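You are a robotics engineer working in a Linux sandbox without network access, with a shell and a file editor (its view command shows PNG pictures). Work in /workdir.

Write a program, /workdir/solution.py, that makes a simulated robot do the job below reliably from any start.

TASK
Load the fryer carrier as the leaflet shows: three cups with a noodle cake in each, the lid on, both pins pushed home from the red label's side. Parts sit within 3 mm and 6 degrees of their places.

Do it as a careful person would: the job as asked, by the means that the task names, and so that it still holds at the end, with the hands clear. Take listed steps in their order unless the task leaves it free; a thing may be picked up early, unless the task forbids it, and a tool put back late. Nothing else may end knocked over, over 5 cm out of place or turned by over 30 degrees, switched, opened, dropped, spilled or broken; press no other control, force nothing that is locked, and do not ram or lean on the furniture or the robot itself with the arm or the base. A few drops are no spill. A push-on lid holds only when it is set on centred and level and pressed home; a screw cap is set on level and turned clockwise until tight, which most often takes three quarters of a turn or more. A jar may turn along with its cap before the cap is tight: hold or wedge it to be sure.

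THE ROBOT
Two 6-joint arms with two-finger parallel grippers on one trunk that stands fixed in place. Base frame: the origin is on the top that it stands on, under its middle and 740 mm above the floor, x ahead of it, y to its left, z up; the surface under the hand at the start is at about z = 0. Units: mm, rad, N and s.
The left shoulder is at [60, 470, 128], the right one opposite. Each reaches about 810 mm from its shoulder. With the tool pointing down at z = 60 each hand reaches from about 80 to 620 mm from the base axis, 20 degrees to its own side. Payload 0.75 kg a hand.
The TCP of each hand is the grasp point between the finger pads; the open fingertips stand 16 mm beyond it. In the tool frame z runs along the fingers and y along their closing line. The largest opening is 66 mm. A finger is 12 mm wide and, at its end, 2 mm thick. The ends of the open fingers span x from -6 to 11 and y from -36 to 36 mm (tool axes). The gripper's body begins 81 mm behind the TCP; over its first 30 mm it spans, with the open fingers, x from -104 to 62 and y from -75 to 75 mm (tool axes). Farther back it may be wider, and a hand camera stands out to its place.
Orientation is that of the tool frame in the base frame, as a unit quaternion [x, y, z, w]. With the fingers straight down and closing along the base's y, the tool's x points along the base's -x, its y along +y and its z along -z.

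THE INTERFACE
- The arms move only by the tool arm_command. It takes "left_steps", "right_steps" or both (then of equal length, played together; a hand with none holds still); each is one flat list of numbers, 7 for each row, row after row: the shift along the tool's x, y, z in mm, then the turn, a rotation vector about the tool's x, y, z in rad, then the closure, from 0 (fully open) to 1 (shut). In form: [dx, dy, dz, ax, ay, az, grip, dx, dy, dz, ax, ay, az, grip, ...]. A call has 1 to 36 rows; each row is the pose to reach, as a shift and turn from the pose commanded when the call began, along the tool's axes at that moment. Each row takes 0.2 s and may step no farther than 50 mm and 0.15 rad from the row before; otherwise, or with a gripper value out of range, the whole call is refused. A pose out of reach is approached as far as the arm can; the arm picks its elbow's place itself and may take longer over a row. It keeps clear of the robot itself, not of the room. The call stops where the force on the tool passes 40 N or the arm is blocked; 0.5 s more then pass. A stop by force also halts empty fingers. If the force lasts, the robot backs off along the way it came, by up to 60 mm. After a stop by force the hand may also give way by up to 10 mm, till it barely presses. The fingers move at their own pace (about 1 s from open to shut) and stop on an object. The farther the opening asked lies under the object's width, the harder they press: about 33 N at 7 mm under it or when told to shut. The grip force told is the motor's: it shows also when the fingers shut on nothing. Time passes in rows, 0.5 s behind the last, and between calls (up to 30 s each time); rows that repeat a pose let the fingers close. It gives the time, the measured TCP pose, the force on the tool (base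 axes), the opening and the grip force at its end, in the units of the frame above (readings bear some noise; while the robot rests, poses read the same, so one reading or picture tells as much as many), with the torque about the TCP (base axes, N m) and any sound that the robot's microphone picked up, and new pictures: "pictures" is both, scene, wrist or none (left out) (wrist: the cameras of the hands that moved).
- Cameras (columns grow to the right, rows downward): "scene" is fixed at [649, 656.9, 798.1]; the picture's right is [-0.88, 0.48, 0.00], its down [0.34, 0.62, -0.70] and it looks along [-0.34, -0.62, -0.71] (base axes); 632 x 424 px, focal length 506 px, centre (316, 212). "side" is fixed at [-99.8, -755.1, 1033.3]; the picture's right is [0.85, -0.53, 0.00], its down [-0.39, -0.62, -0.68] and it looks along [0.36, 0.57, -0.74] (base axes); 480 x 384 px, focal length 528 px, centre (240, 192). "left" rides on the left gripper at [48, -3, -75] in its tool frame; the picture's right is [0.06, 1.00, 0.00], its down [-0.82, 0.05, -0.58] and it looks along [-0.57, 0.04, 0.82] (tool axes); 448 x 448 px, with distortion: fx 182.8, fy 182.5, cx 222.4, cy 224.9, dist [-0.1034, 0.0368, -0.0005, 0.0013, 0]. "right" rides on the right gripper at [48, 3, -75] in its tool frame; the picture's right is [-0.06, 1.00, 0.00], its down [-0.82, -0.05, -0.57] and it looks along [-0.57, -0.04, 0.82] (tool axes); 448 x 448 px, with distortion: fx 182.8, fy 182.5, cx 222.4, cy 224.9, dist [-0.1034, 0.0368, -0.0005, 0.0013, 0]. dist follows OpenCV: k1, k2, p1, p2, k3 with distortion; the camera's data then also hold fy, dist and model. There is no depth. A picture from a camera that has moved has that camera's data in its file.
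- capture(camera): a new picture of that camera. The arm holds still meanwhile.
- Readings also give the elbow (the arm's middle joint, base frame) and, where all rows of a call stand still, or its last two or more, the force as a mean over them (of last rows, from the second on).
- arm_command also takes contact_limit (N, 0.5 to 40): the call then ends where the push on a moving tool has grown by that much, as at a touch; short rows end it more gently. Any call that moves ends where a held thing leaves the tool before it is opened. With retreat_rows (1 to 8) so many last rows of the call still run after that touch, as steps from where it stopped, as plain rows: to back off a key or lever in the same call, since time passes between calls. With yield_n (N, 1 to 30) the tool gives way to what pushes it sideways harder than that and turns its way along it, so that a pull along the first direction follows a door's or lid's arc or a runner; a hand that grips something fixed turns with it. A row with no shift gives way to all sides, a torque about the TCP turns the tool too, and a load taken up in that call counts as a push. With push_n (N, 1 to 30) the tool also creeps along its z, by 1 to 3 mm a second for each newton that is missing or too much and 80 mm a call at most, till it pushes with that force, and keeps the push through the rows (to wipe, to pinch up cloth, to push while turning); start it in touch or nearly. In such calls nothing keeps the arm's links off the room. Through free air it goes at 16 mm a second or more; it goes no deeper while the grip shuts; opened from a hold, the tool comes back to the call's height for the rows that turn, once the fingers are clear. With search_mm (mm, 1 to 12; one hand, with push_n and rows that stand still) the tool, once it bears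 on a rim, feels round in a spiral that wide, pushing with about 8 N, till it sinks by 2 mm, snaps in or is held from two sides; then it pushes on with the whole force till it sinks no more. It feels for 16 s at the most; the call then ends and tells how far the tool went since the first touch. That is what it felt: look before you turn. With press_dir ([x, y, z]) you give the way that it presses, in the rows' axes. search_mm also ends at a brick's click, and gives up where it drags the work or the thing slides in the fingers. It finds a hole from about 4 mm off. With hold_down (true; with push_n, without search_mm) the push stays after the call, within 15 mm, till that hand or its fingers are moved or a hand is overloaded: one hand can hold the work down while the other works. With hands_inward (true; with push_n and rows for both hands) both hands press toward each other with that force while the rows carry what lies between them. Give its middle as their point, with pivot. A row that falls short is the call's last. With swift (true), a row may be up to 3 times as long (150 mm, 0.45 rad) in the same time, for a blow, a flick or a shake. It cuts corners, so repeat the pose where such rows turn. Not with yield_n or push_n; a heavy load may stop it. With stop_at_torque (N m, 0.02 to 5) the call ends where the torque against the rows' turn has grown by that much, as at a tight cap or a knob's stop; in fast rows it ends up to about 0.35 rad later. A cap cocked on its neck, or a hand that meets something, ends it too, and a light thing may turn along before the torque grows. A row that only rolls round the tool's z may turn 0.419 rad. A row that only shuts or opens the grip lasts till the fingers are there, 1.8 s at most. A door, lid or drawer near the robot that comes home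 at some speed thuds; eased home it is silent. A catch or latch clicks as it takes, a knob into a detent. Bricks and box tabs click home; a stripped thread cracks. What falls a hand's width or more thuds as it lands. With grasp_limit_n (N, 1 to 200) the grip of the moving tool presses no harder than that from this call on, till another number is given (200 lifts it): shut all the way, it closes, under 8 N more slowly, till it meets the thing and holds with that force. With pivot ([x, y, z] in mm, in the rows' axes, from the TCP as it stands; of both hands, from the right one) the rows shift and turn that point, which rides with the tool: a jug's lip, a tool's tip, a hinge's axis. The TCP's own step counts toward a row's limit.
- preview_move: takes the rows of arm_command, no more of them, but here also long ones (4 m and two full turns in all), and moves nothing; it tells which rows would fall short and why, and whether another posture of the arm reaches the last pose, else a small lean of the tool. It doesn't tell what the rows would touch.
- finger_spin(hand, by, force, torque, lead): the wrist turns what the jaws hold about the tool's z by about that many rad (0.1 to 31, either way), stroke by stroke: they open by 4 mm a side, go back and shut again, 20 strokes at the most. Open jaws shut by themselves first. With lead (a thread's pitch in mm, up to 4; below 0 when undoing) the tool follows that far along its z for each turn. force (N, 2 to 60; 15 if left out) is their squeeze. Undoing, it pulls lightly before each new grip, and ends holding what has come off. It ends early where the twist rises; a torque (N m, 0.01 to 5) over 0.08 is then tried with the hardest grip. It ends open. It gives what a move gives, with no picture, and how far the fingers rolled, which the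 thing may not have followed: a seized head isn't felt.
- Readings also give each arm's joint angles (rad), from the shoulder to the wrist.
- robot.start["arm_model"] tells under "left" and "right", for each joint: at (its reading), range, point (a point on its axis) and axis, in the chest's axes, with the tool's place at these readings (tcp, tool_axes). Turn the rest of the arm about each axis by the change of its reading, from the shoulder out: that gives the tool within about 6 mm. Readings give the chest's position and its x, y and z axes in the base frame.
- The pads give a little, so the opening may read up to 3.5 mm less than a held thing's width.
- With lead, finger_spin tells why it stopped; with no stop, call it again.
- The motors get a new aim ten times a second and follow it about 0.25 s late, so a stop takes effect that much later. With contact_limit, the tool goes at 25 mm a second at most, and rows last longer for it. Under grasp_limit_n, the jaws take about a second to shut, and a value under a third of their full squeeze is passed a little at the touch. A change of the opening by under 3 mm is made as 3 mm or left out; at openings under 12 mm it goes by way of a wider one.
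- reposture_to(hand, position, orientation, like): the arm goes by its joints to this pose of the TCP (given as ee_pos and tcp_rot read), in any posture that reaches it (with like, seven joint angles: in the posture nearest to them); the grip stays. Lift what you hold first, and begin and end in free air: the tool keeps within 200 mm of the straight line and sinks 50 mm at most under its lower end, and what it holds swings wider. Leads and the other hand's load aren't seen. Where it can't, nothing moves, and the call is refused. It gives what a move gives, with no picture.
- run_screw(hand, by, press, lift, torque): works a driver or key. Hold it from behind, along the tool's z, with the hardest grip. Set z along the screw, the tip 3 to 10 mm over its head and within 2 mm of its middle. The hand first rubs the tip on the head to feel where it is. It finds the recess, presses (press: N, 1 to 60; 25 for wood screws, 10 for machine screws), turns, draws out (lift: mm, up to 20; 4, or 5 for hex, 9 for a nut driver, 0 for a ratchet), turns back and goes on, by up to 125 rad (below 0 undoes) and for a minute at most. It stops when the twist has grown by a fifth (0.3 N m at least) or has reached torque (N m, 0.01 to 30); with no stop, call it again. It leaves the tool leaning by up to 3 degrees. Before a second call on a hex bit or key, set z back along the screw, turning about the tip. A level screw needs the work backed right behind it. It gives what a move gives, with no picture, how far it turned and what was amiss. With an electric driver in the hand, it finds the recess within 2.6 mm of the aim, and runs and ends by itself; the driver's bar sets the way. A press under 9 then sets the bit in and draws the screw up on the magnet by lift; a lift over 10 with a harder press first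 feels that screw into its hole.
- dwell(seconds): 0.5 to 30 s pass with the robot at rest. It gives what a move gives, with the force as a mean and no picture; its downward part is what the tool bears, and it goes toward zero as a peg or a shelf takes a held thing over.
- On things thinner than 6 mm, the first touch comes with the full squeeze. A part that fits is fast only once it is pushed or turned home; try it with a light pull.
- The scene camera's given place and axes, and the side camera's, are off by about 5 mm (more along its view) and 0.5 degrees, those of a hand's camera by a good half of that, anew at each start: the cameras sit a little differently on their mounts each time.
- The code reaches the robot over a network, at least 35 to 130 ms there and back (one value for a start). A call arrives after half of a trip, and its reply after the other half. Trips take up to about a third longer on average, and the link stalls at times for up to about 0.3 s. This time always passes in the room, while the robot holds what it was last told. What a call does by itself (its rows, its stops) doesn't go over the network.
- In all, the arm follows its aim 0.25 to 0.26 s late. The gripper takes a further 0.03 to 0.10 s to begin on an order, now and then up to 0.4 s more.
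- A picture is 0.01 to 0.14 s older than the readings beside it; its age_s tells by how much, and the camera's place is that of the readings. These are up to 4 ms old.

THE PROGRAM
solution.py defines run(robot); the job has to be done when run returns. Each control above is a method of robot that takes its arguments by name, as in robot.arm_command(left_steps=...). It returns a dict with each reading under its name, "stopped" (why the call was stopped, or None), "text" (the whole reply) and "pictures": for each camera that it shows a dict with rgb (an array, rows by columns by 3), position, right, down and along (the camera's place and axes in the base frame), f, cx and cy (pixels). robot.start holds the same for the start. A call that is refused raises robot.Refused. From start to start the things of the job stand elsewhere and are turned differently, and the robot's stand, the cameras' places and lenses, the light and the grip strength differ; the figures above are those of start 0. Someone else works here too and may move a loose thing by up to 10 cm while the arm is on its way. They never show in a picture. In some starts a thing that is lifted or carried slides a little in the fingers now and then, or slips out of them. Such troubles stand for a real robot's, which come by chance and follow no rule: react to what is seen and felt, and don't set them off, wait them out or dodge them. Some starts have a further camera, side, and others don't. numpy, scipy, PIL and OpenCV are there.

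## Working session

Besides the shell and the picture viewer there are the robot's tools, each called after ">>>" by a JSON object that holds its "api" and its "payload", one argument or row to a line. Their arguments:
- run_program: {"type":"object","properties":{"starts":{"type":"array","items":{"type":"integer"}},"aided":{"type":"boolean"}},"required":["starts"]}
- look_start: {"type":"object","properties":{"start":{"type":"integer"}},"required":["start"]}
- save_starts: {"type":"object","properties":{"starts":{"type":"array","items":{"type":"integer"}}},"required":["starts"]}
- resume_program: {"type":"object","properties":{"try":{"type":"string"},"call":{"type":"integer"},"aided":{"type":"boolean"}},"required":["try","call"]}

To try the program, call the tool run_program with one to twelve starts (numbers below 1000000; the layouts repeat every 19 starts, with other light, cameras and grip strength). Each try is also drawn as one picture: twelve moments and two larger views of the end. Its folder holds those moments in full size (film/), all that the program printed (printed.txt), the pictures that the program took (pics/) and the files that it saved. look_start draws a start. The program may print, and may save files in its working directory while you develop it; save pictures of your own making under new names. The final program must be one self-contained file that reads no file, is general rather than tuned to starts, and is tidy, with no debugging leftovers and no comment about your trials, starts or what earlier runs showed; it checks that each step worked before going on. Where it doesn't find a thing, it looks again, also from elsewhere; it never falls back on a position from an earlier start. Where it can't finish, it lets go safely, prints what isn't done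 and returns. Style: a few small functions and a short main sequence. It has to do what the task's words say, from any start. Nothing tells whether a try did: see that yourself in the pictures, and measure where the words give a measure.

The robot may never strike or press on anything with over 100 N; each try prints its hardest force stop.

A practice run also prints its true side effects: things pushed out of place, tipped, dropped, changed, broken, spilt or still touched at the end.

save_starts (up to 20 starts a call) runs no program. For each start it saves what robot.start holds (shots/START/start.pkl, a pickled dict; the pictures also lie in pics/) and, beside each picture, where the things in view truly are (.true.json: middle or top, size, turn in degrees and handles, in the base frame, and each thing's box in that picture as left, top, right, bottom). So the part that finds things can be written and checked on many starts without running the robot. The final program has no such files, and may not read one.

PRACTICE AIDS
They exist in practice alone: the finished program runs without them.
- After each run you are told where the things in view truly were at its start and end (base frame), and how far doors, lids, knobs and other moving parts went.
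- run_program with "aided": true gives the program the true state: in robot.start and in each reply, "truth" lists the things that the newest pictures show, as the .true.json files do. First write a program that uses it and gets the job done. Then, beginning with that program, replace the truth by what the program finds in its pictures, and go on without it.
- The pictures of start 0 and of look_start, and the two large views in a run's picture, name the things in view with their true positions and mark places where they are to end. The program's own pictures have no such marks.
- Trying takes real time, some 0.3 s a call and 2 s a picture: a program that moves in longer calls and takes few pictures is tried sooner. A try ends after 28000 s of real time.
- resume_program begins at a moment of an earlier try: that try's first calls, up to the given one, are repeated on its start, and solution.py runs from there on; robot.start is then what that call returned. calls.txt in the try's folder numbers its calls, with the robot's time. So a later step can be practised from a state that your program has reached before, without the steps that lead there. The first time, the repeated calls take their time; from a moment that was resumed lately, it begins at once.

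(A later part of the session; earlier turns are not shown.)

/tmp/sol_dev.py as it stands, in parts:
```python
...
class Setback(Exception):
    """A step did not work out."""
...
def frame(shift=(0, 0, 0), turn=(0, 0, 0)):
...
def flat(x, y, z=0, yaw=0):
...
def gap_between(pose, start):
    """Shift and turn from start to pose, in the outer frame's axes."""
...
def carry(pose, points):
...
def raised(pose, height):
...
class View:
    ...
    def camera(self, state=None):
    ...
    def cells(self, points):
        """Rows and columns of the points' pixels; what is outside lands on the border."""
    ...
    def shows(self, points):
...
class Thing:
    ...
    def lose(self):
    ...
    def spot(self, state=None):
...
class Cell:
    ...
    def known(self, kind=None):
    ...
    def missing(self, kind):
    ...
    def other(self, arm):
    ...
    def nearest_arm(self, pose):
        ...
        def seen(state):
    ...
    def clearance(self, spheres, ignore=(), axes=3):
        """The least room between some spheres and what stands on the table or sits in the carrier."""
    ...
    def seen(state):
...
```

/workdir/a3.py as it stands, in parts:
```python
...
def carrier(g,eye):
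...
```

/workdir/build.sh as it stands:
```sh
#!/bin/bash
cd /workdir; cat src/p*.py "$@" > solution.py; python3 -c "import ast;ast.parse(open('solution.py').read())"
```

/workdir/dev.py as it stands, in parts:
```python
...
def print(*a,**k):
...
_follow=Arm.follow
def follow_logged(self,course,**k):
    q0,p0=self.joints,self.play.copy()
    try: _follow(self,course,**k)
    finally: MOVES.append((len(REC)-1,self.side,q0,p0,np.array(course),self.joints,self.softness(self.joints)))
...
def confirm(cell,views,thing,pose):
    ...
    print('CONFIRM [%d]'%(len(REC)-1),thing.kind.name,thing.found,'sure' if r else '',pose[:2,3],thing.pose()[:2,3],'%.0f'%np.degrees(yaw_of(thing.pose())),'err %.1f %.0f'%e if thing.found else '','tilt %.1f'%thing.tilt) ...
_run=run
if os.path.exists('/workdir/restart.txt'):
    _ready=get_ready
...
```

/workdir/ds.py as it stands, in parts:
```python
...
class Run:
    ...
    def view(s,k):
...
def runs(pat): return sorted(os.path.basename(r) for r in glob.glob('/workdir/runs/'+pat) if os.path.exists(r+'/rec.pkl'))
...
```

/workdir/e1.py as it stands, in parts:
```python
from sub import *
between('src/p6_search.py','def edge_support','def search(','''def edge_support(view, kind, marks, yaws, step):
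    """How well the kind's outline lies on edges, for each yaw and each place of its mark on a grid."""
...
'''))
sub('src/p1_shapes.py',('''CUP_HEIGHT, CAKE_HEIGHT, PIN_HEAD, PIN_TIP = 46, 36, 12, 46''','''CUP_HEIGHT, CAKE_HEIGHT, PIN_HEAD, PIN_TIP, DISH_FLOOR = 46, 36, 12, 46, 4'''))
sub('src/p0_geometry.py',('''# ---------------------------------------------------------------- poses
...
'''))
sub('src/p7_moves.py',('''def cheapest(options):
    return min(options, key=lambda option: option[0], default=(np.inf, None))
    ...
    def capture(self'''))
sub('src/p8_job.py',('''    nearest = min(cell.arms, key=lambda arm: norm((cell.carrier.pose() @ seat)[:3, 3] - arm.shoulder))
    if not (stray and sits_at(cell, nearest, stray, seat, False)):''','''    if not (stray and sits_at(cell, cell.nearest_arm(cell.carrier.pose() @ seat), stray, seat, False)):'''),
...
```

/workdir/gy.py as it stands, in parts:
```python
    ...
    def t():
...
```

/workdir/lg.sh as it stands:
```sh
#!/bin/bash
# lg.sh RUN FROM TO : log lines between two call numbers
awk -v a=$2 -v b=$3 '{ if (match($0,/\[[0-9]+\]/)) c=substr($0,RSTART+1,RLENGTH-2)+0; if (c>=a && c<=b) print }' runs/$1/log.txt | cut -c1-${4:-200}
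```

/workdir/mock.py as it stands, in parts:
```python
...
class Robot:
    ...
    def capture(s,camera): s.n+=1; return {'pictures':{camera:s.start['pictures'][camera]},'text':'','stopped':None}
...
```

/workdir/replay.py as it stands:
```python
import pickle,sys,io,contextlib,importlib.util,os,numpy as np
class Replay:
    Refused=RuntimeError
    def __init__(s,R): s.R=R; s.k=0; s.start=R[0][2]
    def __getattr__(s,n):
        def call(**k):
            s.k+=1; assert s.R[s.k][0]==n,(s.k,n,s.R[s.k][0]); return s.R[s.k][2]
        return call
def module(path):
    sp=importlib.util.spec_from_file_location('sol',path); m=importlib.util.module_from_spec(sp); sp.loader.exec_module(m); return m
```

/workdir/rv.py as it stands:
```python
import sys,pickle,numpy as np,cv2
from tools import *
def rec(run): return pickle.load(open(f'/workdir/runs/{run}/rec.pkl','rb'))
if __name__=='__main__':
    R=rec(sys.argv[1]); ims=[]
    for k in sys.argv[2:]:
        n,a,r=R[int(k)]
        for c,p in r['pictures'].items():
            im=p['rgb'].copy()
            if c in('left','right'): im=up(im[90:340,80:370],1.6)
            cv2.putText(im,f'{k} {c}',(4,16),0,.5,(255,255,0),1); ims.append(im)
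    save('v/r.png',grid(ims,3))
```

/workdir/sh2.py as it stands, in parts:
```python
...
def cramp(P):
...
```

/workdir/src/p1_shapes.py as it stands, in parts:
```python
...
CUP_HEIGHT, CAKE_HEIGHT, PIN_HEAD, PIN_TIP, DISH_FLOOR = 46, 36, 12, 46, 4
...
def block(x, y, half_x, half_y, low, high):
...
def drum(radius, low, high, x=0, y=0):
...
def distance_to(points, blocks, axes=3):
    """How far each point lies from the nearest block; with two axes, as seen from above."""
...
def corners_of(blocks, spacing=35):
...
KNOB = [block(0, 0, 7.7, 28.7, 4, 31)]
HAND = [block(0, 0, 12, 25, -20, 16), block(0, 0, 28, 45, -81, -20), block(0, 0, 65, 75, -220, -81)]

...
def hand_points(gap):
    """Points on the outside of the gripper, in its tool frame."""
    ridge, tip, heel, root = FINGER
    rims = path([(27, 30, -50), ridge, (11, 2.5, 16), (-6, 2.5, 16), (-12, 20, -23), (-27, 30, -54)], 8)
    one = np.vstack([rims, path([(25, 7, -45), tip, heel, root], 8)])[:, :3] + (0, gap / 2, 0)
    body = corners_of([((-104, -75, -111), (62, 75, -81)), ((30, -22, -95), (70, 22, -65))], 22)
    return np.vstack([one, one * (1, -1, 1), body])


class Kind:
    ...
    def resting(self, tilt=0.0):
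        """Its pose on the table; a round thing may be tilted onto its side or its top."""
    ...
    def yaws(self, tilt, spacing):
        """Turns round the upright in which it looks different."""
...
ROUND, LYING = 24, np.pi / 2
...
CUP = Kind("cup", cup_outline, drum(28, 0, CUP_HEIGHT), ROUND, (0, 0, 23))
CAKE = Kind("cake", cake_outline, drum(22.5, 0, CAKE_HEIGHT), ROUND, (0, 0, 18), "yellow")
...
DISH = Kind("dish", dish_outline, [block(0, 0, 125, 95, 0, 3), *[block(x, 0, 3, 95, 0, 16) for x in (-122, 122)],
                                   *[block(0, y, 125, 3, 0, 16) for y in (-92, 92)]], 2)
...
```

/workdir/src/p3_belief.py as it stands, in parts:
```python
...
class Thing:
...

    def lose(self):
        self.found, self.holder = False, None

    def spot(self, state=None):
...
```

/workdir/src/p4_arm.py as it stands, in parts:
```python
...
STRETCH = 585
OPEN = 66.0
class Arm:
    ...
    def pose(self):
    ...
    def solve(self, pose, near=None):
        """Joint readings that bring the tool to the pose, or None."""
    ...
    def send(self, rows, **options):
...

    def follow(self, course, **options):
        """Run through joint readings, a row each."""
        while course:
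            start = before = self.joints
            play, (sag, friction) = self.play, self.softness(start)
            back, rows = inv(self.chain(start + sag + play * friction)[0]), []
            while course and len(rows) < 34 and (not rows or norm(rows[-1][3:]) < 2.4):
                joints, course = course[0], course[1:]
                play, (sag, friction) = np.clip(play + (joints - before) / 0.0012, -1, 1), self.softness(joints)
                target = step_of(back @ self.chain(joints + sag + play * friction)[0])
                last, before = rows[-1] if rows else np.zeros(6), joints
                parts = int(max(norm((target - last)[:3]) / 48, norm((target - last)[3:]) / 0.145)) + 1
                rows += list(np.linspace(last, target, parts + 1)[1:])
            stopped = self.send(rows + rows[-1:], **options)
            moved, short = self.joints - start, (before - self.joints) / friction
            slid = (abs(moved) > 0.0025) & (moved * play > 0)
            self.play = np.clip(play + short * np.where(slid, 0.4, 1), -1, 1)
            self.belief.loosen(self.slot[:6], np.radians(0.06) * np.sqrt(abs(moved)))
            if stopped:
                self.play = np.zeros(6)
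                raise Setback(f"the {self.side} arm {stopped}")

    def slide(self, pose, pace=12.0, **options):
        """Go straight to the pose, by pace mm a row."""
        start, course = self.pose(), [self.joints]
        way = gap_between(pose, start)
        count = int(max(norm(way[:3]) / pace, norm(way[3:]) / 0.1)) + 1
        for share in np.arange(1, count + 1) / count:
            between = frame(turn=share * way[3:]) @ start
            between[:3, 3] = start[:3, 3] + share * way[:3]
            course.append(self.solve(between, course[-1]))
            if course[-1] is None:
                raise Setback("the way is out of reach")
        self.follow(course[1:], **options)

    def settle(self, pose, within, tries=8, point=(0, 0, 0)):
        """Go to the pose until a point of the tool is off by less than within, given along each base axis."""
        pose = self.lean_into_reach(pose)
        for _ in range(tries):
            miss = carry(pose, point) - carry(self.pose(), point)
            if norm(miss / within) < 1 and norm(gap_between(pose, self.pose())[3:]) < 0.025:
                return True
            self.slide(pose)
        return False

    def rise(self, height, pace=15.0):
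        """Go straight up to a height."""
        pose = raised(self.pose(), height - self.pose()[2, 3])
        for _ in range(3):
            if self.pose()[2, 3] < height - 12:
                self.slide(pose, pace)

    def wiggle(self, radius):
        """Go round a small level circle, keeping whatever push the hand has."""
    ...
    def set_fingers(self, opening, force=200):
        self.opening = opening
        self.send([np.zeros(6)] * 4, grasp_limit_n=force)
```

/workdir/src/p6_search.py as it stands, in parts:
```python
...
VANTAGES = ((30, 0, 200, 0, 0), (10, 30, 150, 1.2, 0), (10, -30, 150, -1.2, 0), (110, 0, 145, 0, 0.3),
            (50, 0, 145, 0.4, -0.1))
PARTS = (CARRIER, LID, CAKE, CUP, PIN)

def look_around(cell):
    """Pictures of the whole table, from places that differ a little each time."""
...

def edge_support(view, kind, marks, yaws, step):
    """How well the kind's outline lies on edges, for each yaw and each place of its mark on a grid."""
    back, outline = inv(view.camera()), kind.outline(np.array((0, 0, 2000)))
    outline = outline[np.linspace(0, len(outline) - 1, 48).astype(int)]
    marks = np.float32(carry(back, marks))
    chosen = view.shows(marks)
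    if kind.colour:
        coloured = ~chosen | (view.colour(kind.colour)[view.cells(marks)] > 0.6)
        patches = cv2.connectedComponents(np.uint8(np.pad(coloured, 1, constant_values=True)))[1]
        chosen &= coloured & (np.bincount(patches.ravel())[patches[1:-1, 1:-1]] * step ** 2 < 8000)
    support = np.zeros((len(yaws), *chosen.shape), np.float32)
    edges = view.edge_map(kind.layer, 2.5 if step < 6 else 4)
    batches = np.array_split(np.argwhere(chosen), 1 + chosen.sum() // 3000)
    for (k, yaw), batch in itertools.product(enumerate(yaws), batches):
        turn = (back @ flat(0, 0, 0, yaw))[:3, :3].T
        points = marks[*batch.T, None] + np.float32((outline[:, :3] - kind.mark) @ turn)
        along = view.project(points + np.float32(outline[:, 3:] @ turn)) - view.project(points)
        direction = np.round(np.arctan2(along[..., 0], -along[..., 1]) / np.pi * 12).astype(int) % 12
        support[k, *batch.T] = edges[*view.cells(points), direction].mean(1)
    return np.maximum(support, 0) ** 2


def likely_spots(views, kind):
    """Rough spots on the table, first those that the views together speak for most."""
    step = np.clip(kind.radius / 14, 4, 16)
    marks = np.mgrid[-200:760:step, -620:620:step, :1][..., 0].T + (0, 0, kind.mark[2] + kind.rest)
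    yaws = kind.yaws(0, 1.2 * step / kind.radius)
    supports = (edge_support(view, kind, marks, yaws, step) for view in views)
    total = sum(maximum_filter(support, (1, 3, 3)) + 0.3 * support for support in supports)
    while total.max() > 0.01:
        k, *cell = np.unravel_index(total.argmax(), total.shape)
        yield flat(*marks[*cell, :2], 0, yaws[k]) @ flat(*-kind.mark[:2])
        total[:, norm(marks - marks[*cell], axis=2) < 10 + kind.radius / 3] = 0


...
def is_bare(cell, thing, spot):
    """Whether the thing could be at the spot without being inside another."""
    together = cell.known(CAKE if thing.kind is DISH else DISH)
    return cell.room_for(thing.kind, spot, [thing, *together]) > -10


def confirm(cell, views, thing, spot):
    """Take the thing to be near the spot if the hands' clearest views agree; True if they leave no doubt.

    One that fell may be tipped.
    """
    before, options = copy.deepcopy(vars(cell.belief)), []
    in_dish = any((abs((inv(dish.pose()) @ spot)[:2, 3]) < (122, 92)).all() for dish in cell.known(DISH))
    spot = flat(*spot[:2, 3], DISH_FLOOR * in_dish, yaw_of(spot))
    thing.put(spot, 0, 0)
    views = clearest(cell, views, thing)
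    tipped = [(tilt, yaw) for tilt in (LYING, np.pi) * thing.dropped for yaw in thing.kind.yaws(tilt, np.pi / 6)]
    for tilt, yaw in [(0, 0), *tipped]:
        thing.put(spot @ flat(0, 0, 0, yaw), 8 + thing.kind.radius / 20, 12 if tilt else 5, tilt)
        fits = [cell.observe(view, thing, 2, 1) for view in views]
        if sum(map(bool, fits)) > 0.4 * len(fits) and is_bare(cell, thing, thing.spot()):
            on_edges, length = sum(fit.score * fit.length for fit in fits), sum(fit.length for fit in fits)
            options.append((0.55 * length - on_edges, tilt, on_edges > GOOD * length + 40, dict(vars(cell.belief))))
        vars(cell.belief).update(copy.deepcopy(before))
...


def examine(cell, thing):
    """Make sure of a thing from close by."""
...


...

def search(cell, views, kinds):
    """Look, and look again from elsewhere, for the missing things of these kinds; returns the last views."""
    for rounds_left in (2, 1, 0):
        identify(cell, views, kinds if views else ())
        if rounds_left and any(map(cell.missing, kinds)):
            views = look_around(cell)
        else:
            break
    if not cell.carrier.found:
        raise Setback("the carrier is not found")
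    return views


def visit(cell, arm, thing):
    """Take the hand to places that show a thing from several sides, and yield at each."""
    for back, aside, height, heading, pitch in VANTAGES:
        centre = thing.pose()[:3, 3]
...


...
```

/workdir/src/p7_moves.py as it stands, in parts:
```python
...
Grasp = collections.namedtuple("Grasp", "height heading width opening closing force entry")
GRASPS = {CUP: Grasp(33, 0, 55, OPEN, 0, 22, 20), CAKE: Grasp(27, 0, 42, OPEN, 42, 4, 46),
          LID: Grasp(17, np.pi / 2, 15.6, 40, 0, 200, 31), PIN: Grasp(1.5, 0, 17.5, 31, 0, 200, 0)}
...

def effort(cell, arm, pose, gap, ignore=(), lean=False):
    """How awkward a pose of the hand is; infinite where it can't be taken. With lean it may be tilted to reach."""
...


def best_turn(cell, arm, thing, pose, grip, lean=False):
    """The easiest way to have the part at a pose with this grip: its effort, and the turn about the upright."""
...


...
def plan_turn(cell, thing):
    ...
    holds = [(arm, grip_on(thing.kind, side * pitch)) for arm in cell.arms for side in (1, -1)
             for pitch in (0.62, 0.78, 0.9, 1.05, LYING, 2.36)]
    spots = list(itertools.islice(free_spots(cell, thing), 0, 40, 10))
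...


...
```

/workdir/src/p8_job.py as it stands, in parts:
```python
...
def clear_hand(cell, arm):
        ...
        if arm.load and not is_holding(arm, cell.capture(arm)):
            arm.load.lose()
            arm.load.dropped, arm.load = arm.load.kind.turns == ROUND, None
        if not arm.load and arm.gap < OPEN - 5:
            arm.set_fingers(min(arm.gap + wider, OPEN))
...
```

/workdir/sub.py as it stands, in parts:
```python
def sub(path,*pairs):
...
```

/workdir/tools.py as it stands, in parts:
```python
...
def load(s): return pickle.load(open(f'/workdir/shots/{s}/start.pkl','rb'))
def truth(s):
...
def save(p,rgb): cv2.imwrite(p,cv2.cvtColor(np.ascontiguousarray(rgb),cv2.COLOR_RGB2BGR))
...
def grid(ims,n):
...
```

>>> {"api": "resume_program", "payload": {
  "try": "017_start86",
  "call": 151,
  "aided": true
}}

```text
start 86: the program ran to its end; ended at 620 s after 256 calls; force stops 0; side effects: none; picture: runs/036_start86/film.png
truly, at the start (base frame, mm): fryer carrier middle [350.0, 48.0, 43.0], turned -88.0 degrees; perforated steel cup middle [425.0, 314.0, 23.0], turned -74.0 degrees; small noodle cake middle [246.0, -173.0, 22.0], turned -97.0 degrees; perforated steel cup middle [539.0, 281.0, 23.0], turned 0.0 degrees; small noodle cake middle [302.0, -255.0, 22.0], turned -57.0 degrees; perforated steel cup middle [331.0, 247.0, 23.0], turned -12.0 degrees; small noodle cake middle [375.0, -189.0, 22.0], turned -17.0 degrees; carrier lid middle [242.0, 452.0, 16.0], turned 47.0 degrees; brass locking pin middle [195.0, 228.0, 9.0], turned 100.0 degrees; brass locking pin middle [171.0, 84.0, 9.0], turned 137.0 degrees; white cake dish middle [306.0, -218.0, 8.0], turned -97.0 degrees; leaflet middle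 [598.0, -235.0, 133.0], turned -87.0 degrees
truly, at the end (base frame, mm): fryer carrier middle [350.0, 48.0, 43.0], turned -88.0 degrees; perforated steel cup middle [275.0, 45.0, 31.0], turned -118.0 degrees; small noodle cake middle [247.0, -172.0, 22.0], turned -99.0 degrees; perforated steel cup middle [277.0, -23.0, 31.0], turned -44.0 degrees; small noodle cake middle [302.0, -255.0, 22.0], turned -57.0 degrees; perforated steel cup middle [273.0, 113.0, 31.0], turned 19.0 degrees; small noodle cake middle [375.0, -189.0, 22.0], turned -17.0 degrees; carrier lid middle [242.0, 452.0, 16.0], turned 47.0 degrees; brass locking pin middle [195.0, 228.0, 9.0], turned 100.0 degrees; brass locking pin middle [171.0, 84.0, 9.0], turned 137.0 degrees; white cake dish middle [306.0, -218.0, 8.0], turned -97.0 degrees; leaflet middle [598.0, -235.0, 133.0], turned -87.0 degrees
41 41.4/0.9! 41.1/0.3 41.0/1.1 [ 1. -4. -2.] 1 41.0/1.0 4
41 41.3/0.4 41.3/0.5 41.3/0.9 [-1. -5. -3.] 1 41.3/0.5 4
41 41.3/0.1! 41.0/1.2 41.0/0.6 [-0. -4. -4.] 1 41.0/1.1 5
41 41.3/0.9 41.3/0.8 41.3/1.4 [-3. -6. -2.] 2 41.3/0.9 3
41 41.8/0.0! 41.3/0.5 41.3/1.2 [-0. -4. -2.] 1 41.3/0.7 4
41 41.9/1.0! 41.3/1.3 41.3/0.6 [-1. -6. -4.] 1 41.3/1.1 4
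41 40.2/0.3! 40.2/0.8 40.2/0.8 [ 1. -3. -3.] 1 40.2/0.9 4
41 42.1/0.8! 41.0/1.1 41.0/0.9 [-4. -6. -5.] 1 41.0/0.8 5
41 41.1/0.8! 41.1/0.7 41.1/0.4 [-2. -3. -4.] 0 41.1/0.4 5
41 41.0/1.2! 41.0/1.2 40.8/0.6 [-1. -5. -5.] 1 40.8/1.0 5
42 41.9/0.8! 41.9/0.6 41.9/1.1 [-1. -4. -1.] 1 41.9/0.2 3
42 40.2/1.0 40.2/0.7 40.2/0.9 [ 0. -2. -2.] 1 40.2/1.5 5
42 43.2/0.0 42.4/0.5 42.4/0.6 [-3. -6. -4.] 2 42.4/0.2 4
42 40.3/2.1! 43.0/0.3 42.4/0.6 [ 1. -1. -1.] 1 42.4/0.3 4
43 42.2/0.7 42.2/0.6 42.2/0.9 [-3. -5. -7.] 1 42.2/0.8 6
43 42.7/0.1 42.7/0.1 42.9/0.7 [-1. -4. -3.] 1 42.9/0.9 4
43 43.8/0.1 43.8/0.0 43.8/0.0 [  1.  -2. -25.] 0 43.8/0.0 0
```

```bash
cd /workdir && for r in runs/01[67]* runs/028*; do grep -h "fingers" $r/log.txt | awk '$4==0 && ($5>50 || $5<20 && $5>10) {printf "%s%s ",substr($3,1,1),$5}'; echo; done | cut -c1-100; python3 - <<'E'
from tools import *
import collections
print(collections.Counter((t['name'],tuple(t['size'])) for s in range(19) for t in truth(s)))
E
```

```text
r55.2 l55.2 l55.2 l15.5 l17.5 r17.5 l17.5 
l55.0 l55.0 l54.2 l15.6 l17.6 l17.6 r17.6 l17.6 
l54.8 l54.8 l55.0 l15.8 l15.8 l17.7 l17.7 r17.7 r17.7 r17.7 r17.7 r17.7 
r55.1 l54.7 l55.1 l15.6 r17.5 l17.5 l17.5 
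l54.9 l54.9 l55.1 l60.5 l54.3 
r54.7 l54.7 l54.7 l15.6 l17.5 r17.5 l17.5 
l55.2 l55.2 l54.6 l54.9 l15.6 r15.6 r17.4 l17.4 
l54.6 l55.2 l54.4 l16.2 l17.4 r17.4 l17.4 
l55.0 l54.8 l55.0 l15.8 l15.8 l17.7 l17.7 r17.7 
l54.5 l54.3 l55.1 l15.5 l17.6 r17.6 l17.6 
r54.4 l54.6 l55.0 l15.5 l15.5 r17.4 l17.4 l17.4 
l55.0 l55.0 l54.4 l15.4 l17.6 r17.6 l17.6 
l54.7 l54.7 l54.4 l15.5 r17.4 l17.4 
l54.6 l55.2 l55.2 l15.4 r17.6 l17.6 
l54.5 l55.1 l54.8 l15.4 r17.4 l17.4 
l54.9 l54.2 l54.9 l15.7 r17.8 l17.8 
l54.4 l55.2 l55.2 l55.0 
l54.4 l55.2 r55.2 l55.2 l54.4 
l55.1 l54.3 l54.9 
l55.0 l55.1 l55.0 l55.1 
l55.1 
r55.2 l54.4 l55.2 l54.6 
l55.2 l55.2 l54.8 l54.4 
l55.0 
Counter({('perforated steel cup', (56.0, 56.0, 46.0)): 57, ('small noodle cake', (46.0, 46.0, 36.0)): 57, ('brass locking pin', (18.0, 58.0, 18.0)): 38, ('fryer carrier', (260.0, 233.0, 86.0)): 19, ('carrier lid', (258.0, 64.0, 31.0)): 19, ('white cake dish', (190.0, 250.0, 16.0)): 19, ('leaflet', (420.0, 193.0, 265.0)): 19})
```

```bash
cd /workdir && ./lg.sh 028_start91 85 200 200 | grep -v "^  fit\|settle\|lower" | head -50; python3 tr.py 028_start91 85 190 cup; python3 - <<'E'
from rv import rec
R=rec('028_start91'); print([k for k in range(95,190) if R[k][0]=='capture'])
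E
```

```text
CONFIRM [86] cup False  [ 304. -248.] [147.2 136.8] 180  tilt 3.1
CONFIRM [122] cup True sure [ 92. 108.] [ 70.  102.1] 24 err 23.3 24 tilt 1.6
CONFIRM [132] cup True sure [ 91.  111.6] [ 69.9 101.4] 26 err 23.8 26 tilt 1.6
PICK [132] cup left cost 3.0 [106.  118.9  35.4] pitch 0.52 [1.1 0.2 2.1 0.7 0.9 1.2]
  fingers [141] left 0 55.2 20.6
  load [142] cup ref [0.1 0.2 2.1] [-0.2 -0.2  0.3]
  load [147] cup  [ 0.2  0.  -0.1] [-0.2  0.7  0.4]
CONFIRM [163] cup True sure [190.   0.] [187.9  -1. ] 0 err 0.1 0 tilt 0.0
PICK [163] cup right cost 1.2 [186.   -0.5  43.1] pitch 0.05 [ 1.3  0.6  1.4  0.   1.2 -1.6]
  fingers [175] right 0 55.2 20.3
  load [176] cup ref [0.5 0.1 0.4] [0.2 0.7 0. ]
  load [180] cup  [0.  0.1 0.1] [ 0.5  0.4 -0. ]
  load [182] cup  [-0.1  0.   0.2] [-0.5 -0.2  0. ]
  ENTRY a cup right 0.07 -0.3 0.5 0.0 0.5 0.0 0.0 1.2 179.0
  feel [194] True 4 [ 0.2 -2.4 -3.4] [-0.4  0.3 -0.5] [4.1, 6.2, -3.3]
  load [196] cup  [ 0.2  0.2 -0.9] [-1.3 -0.1  0.1]
Done: cup 1
   call 199 cpu 78 rier(377,37,43|-90,0) cup(302,-31,31|-40,180)
PICK [199] cup left cost 1.4 [ 25.8 244.3  43.1] pitch 0.05 [ 1.7 -0.2  2.5 -0.   0.8  0.4]
85     (92,110,28|116,90) (24,245,23|-75,0) (174,379,23|-67,0)
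147     (193,0,56|37,179) (24,245,23|-75,0) (174,379,23|-67,0)
154     (188,-1,23|33,180) (24,245,23|-75,0) (174,379,23|-67,0)
176     (187,-2,23|33,180) (24,245,23|-75,0) (174,379,23|-67,0)
180     (302,-32,146|-42,179) (24,245,23|-75,0) (174,379,23|-67,0)
182     (302,-31,60|-42,179) (24,245,23|-75,0) (174,379,23|-67,0)
190     (302,-31,52|-42,179) (24,245,23|-75,0) (174,379,23|-67,0)
[96, 98, 100, 102, 105, 107, 109, 111, 113, 115, 117, 119, 121, 122, 124, 126, 128, 130, 132, 135, 137, 142, 147, 154, 156, 159, 161, 163, 168, 170, 176, 180, 182]
```

```bash
cd /workdir && python3 rv.py 028_start91 124 126 128 130 132 137 147 154 156 159 161 163
```

```text
(no output)
```

View /workdir/v/r.png

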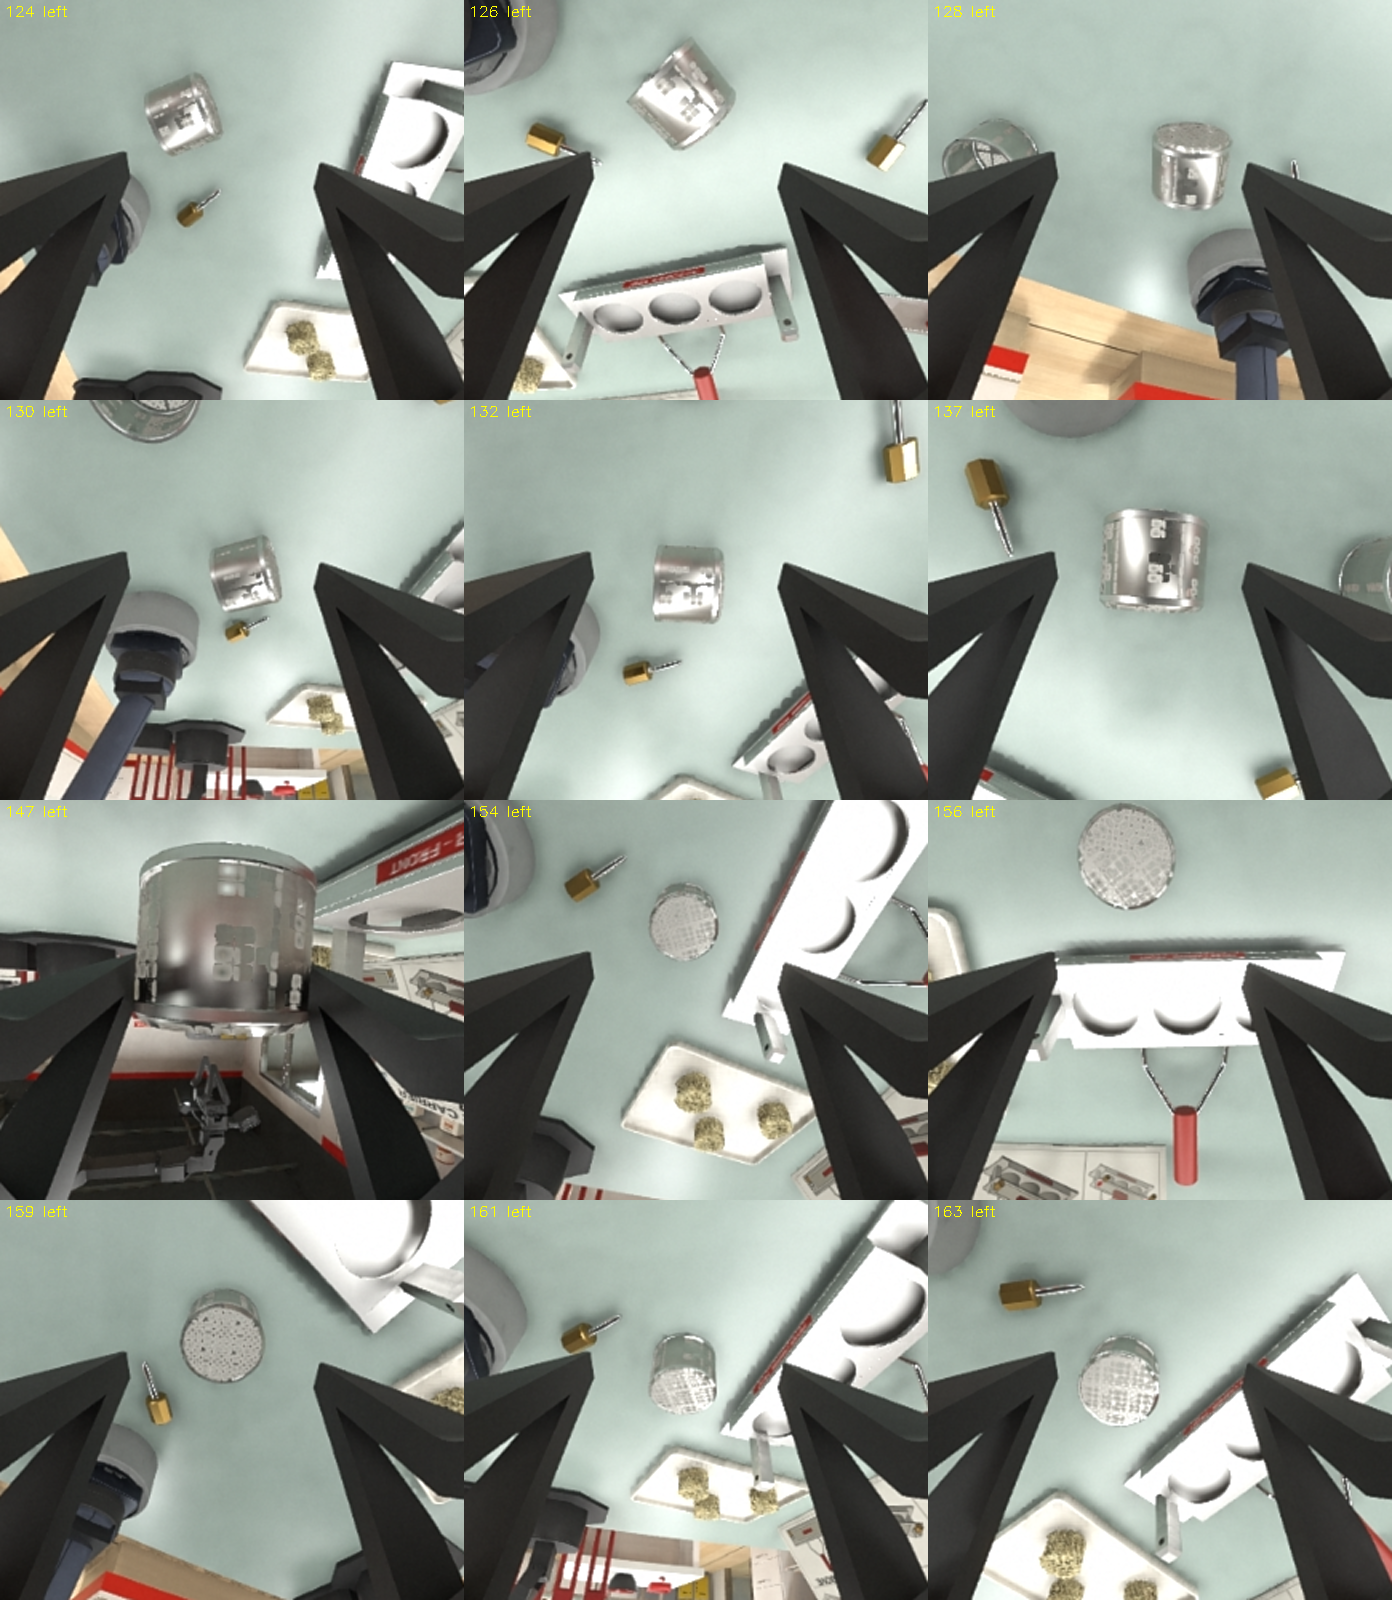

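```bash
cd /workdir && ./build.sh dev.py && cat > me.py <<'E'
from ds import *
def uneven(view,pose,h):
    local=inv(view.camera())@pose; eye=inv(local)[:3,3]-(0,0,h); cos=eye[2]/norm(eye)*(1 if h else -1)
    g=np.mgrid[-24:25,-24:25,h:h+1][...,0].T; X=m.carry(local,g); inside=norm(g[...,:2],axis=2)<21
    if cos<.25 or norm(eye)>330 or not view.shows(X)[inside].all(): return None
    L=view.lab(view.gains)[view.cells(X)]; B=cv2.GaussianBlur(L,(0,0),2.5)[inside]
    return cos,norm(eye),B[:,0].std()/B[:,0].mean(),B[:,1].std(),view.picture['rgb'][view.cells(X)]
O=[];ims={0:[],46:[]}
for name in runs('02[678]*'):
    r=Run(name)
    for k in r.caps:
        if r.R[k][1]['camera'] not in('left','right'): continue
        v=r.view(k); T=[t for _,_,t in r.truth(k)]
        for t in T:
            if 'cup' in t['name'] and t['centre'][2]<33 and not any('noodle' in u['name'] and norm(np.subtract(u['centre'],t['centre'])[:2])<120 for u in T) and not any(u['centre'][2]>45 and 'leaf' not in u['name'] for u in T):
                if 5<t['tilt']<175: continue
                P=m.frame(t['centre'],(0,np.radians(t['tilt']),0))@m.flat(0,0,-23)
                for h in (0,46):
                    u=uneven(v,P,h)
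                    if u: O.append((h,int(name[-2:]),*u[:4])); ims[h].append((u[2],u[4]))
O=np.array(O); np.set_printoptions(precision=3)
for h in (0,46):
  for lo,hi in((.25,.6),(.6,.8),(.8,.93),(.93,.98),(.98,1)):
    s=O[(O[:,0]==h)&(O[:,2]>lo)&(O[:,2]<=hi)]
    if len(s): print(h,lo,len(s),np.percentile(s[:,4],[0,5,25,50,75,95,100]),np.percentile(s[:,5],[5,50,95]))
sel=lambda L,n:[x[1] for x in sorted(L,key=lambda x:x[0])[::max(1,len(L)//n)]][:n]
save('/workdir/v/r.png',up(grid(sel(ims[0],24)+sel(ims[46],72),12),2))
E
python3 me.py
```

```text
0 0.25 6 [0.015 0.015 0.017 0.02  0.04  0.11  0.131] [0.161 0.231 0.978]
0 0.6 1 [0.051 0.051 0.051 0.051 0.051 0.051 0.051] [0.367 0.367 0.367]
0 0.8 3 [0.013 0.013 0.014 0.016 0.032 0.045 0.048] [0.104 0.108 0.315]
0 0.93 6 [0.012 0.015 0.027 0.03  0.031 0.042 0.046] [0.125 0.174 0.222]
0 0.98 1 [0.035 0.035 0.035 0.035 0.035 0.035 0.035] [0.217 0.217 0.217]
46 0.25 44 [0.089 0.107 0.128 0.152 0.213 0.334 0.374] [0.384 0.677 1.157]
46 0.6 90 [0.089 0.107 0.176 0.264 0.349 0.431 0.465] [0.557 1.133 2.107]
46 0.8 69 [0.116 0.127 0.167 0.197 0.244 0.376 0.517] [0.798 1.855 3.107]
46 0.93 73 [0.081 0.107 0.123 0.14  0.174 0.335 0.388] [0.784 1.178 2.073]
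46 0.98 15 [0.058 0.06  0.071 0.092 0.132 0.209 0.22 ] [0.525 0.888 1.278]
```

View /workdir/v/r.png

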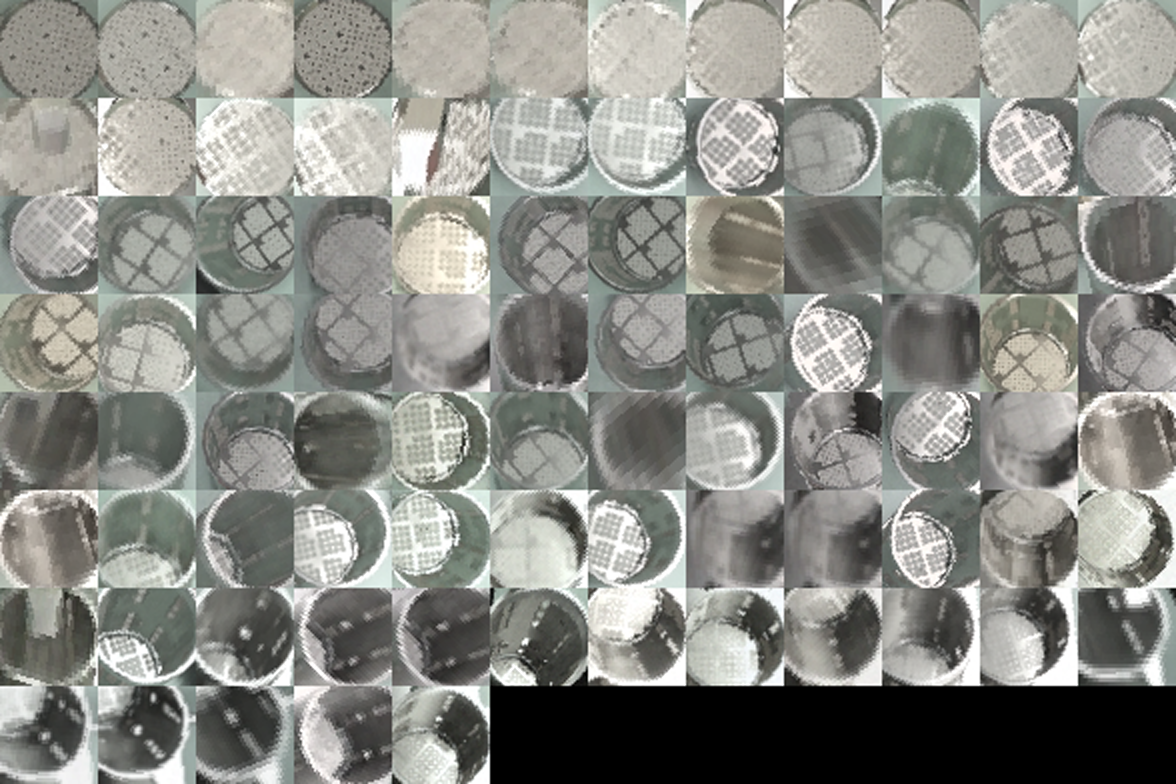

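```bash
cd /workdir && cp -r src src_bak1 && python3 - <<'E'
from sub import *
sub('src/p1_shapes.py',
("HAND = [block(0, 0, 12, 25","HAND_BODY = corners_of([((-104, -75, -111), (62, 75, -81)), ((30, -22, -95), (70, 22, -65))], 22)\nHAND = [block(0, 0, 12, 25"),
("""    body = corners_of([((-104, -75, -111), (62, 75, -81)), ((30, -22, -95), (70, 22, -65))], 22)
    return np.vstack([one, one * (1, -1, 1), body])""","    return np.vstack([one, one * (1, -1, 1), HAND_BODY])"))
between('src/p4_arm.py','    def slide(','    def settle(','''    def line_to(self, pose, pace):
        """The joint readings on the straight way to a pose, pace mm apart; None where it is out of reach."""
        start, course = self.pose(), [self.joints]
        way = gap_between(pose, start)
        count = int(max(norm(way[:3]) / pace, norm(way[3:]) / 0.1)) + 1
        for share in np.arange(1, count + 1) / count:
            between = frame(turn=share * way[3:]) @ start
            between[:3, 3] = start[:3, 3] + share * way[:3]
            course.append(self.solve(between, course[-1]))
            if course[-1] is None:
                return None
        return course[1:]

    def slide(self, pose, pace=12.0):
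        course = self.line_to(pose, pace)
        if not course:
            raise Setback("the way is out of reach")
        self.follow(course)

''')
sub('src/p4_arm.py',
('''        """Go straight up to a height."""''','''        """Go up to a height: straight or, where the arm can't, by its shoulder."""'''),
('''                self.slide(pose, pace)

    def wiggle''','''                by_shoulder = [self.joints - (0, 0.05 * k, 0, 0, 0, 0) for k in range(1, 5)]
                self.follow(self.line_to(pose, pace) or by_shoulder)

    def wiggle'''),
("def follow(self, course, **options):","def follow(self, course):"),
("self.send(rows + rows[-1:], **options)","self.send(rows + rows[-1:])"),
('''        self.opening = opening
        self.send([np.zeros(6)] * 4, grasp_limit_n=force)
''','''        self.opening = opening
        if self.send([np.zeros(6)] * 4, grasp_limit_n=force):
            self.send([np.zeros(6)] * 3)
'''))
sub('src/p7_moves.py',("Grasp(27, 0, 42, OPEN, 42, 4, 46)","Grasp(27, 0, 42, OPEN, 41, 4, 46)"),
("(0.62, 0.78, 0.9, 1.05, LYING, 2.36)","(0.62, 0.78, 0.95, LYING, 2.2, 2.5)"))
between('src/p7_moves.py','def effort(','def best_turn(','''def cramp(arm, pose, hull):
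    """How much the hand crowds the foot and the shoulder of its own arm."""
    foot = distance_to(hull, drum(108, 0, 98, *arm.shoulder[:2])).min()
    shoulder = norm((carry(pose, [(0, 50, -100), (0, -50, -100)]) - arm.shoulder)[:, :2], axis=1).min()
    return max(10 - foot, 0) / 3 + max(148 - shoulder, 0) / 2


def effort(cell, arm, pose, gap, ignore=(), lean=False):
    """How awkward a pose of the hand is; infinite where it can't be taken. With lean it may be tilted to reach."""
    stretch = arm.stretch(pose)
    joints = arm.solve(pose) if 150 < stretch < STRETCH + (25 if lean else -5) and pose[2, 2] < -0.5 else None
    if joints is None or joints[4] < 0.2 or arm.solve(raised(pose, CRUISE - pose[2, 3]), joints) is None:
        return np.inf
    hull = arm.hull(joints, gap)
    room = min(cell.clearance(hull, ignore), carry(pose, HAND_BODY)[:, 2].min())
    if room < 1:
        return np.inf
    reach = max(stretch - 520, 0) / 30 + max(stretch - STRETCH, 0) / 4
    wrist = abs(joints[3]) + 4 * max(0.6 - joints[4], 0) + (joints[5] / 2.7) ** 6
    doubt = sum(2 * np.exp(-norm(joints - posture) ** 2 / 0.25) for posture in arm.troubled)
    return 10 / room + cramp(arm, pose, hull) + reach + wrist + doubt + np.arccos(-pose[2, 2])


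''')
sub('src/p6_search.py',
("PARTS = (","ALL_ROUND = [(75 * np.cos(heading), -75 * np.sin(heading), 145, heading, 0) for heading in np.linspace(-2.1, 2.1, 5)]\nPARTS = ("),
("def edge_support(view, kind, marks, yaws, step):","def edge_support(view, kind, tilt, marks, yaws, step):"),
("    back, outline = inv(view.camera()), kind.outline(np.array((0, 0, 2000)))","    back, outline = inv(view.camera()), kind.outline(2000 * kind.resting(tilt)[2, :3])"),
("(back @ flat(0, 0, 0, yaw))[:3, :3].T","(back @ flat(0, 0, 0, yaw) @ kind.resting(tilt))[:3, :3].T"),
("def likely_spots(views, kind):","def likely_spots(views, kind, tilt):"),
("""    step = np.clip(kind.radius / 14, 4, 16)
""","""    step, mark = np.clip(kind.radius / 14, 4, 16), carry(kind.resting(tilt), kind.mark)
"""),
("(0, 0, kind.mark[2] + kind.rest)","(0, 0, mark[2])"),
("yaws = kind.yaws(0, 1.2 * step / kind.radius)","yaws = np.arange(12) * np.pi / 12 if tilt else kind.yaws(0, 1.2 * step / kind.radius)"),
("edge_support(view, kind, marks, yaws, step) for","edge_support(view, kind, tilt, marks, yaws, step) for"),
("flat(*-kind.mark[:2])","flat(*-mark[:2])"),
("    together = cell.known(CAKE if thing.kind is DISH else DISH)\n","    together = [other for other in cell.things if {other.kind, thing.kind} == {CAKE, DISH}]\n"),
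("    One that fell may be tipped.","    One that fell may lie on its side."),
("    tipped = [(tilt, yaw) for tilt in (LYING, np.pi) * thing.dropped for yaw in thing.kind.yaws(tilt, np.pi / 6)]\n    for tilt, yaw in [(0, 0), *tipped]:",
 "    for tilt, yaw in [(0, 0)] + [(LYING, k * np.pi / 6) for k in range(6)] * thing.dropped:"),
("def visit(cell, arm, thing):","def visit(cell, arm, thing, vantages=VANTAGES):"),
("heading, pitch in VANTAGES:","heading, pitch in vantages:"))
between('src/p6_search.py','def examine(','def search(','''def looks_open(view, cup, end):
    """1 where an end of the cup shows the shiny inside, -1 where it shows the even mesh, 0 where it isn't seen."""
    face = inv(view.camera()) @ cup.pose() @ frame((0, 0, CUP_HEIGHT / 2), (0, end, 0)) @ flat(0, 0, CUP_HEIGHT / 2)
    eye, grid = inv(face)[:3, 3], np.mgrid[-24:25, -24:25, :1][..., 0].T
    points, inside = carry(face, grid), norm(grid, axis=2) < 21
    if not (0.25 < eye[2] / norm(eye) < 0.98 and view.shows(points[inside]).all()):
        return 0
    light = cv2.GaussianBlur(view.lab()[..., 0][view.cells(points)], (0, 0), 2.5)[inside]
    return np.clip(2 * np.log(light.std() / light.mean() / 0.07 + 1e-9), -1, 1)


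def examine(cell, thing):
    """Make sure of a thing from close by, and of which end of a fallen cup is the open one."""
    arm = cell.nearest_arm(thing.pose())
    views = [cell.capture(arm) for _ in visit(cell, arm, thing, ALL_ROUND if thing.dropped else VANTAGES)]
    if not confirm(cell, views, thing, thing.spot()):
        thing.lose()
    elif thing.dropped and thing.kind is CUP:
        if sum(looks_open(view, thing, 0) - looks_open(view, thing, np.pi) for view in views) < 0:
            thing.put(thing.spot() @ flat(0, 0, 0, np.pi), 2, 3, np.pi - thing.tilt)


def identify(cell, views, kinds):
    """Find the missing things of these kinds in the views."""
    for kind, tilt in itertools.product(kinds, (0, LYING)):
        spots, spare_tries = likely_spots(views, kind, tilt), 4
        for thing in [thing for thing in cell.missing(kind) if thing.dropped or not tilt]:
            while spare_tries and not thing.found and (spot := next(spots, None)) is not None:
                if is_bare(cell, thing, spot):
                    if not confirm(cell, views, thing, spot) and thing.found:
                        examine(cell, thing)
                    spare_tries -= not thing.found


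''')
sub('dev.py',("def follow_logged(self,course,**k):","def follow_logged(self,course):"),("_follow(self,course,**k)","_follow(self,course)"),
("_run=run\n","_lo=looks_open\ndef looks_open(*a):\n    r=_lo(*a); r and print('  open',a[2]>0,'%.1f'%r); return r\n_run=run\n"))
E
./build.sh dev.py && (python3 mock.py 0 0 1 2 3 4 5 6 7 8 9 > o1.txt 2>&1 & python3 mock.py 0 10 11 12 13 14 15 16 17 18 > o2.txt 2>&1; wait; cat o1.txt o2.txt)
```

```text
0 calls 373 37s DONE 
1 calls 392 49s DONE 
2 calls 437 103s DONE 
3 calls 354 30s DONE 
4 calls 372 41s DONE 
5 calls 373 34s DONE 
6 calls 366 46s DONE 
7 calls 392 59s DONE 
8 calls 375 34s DONE 
9 calls 390 54s DONE 
10 calls 356 35s DONE 
11 calls 371 56s DONE 
12 calls 354 34s DONE 
13 calls 378 49s DONE 
14 calls 377 56s DONE 
15 calls 357 36s DONE 
16 calls 409 77s DONE 
17 calls 391 51s DONE 
18 calls 354 31s DONE 
```

```bash
cd /workdir && python3 - <<'E'
from sub import *
between('src/p6_search.py','def search(','def visit(','''def search(cell, views, kinds):
    """Look, and look again from elsewhere, for the missing things of these kinds; returns the last views."""
    identify(cell, views, kinds if views else ())
    for again in (False, True):
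        missing = [thing for kind in kinds for thing in cell.missing(kind)]
        for thing in missing:
            thing.lose(dropped=again)
        if missing:
            identify(cell, views := look_around(cell), kinds)
    if not cell.carrier.found:
        raise Setback("the carrier is not found")
    return views


''')
sub('src/p3_belief.py',('''    def lose(self):
        self.found, self.holder = False, None
''','''    def lose(self, dropped=False):
        """Forget where it is. A round thing that was dropped may be tipped over."""
        self.found, self.holder = False, None
        self.dropped |= dropped and self.kind.turns == ROUND
'''))
sub('src/p8_job.py',('''            arm.load.lose()
            arm.load.dropped, arm.load = arm.load.kind.turns == ROUND, None
''','''            arm.load.lose(dropped=True)
            arm.load = None
'''))
E
./build.sh dev.py && python3 mock.py 0.02 3 5 && ./build.sh dev.py drop.py
```

```text
[102] Setback: the left arm stopped (mock)
3 calls 381 32s DONE 
5 calls 390 38s DONE 
```

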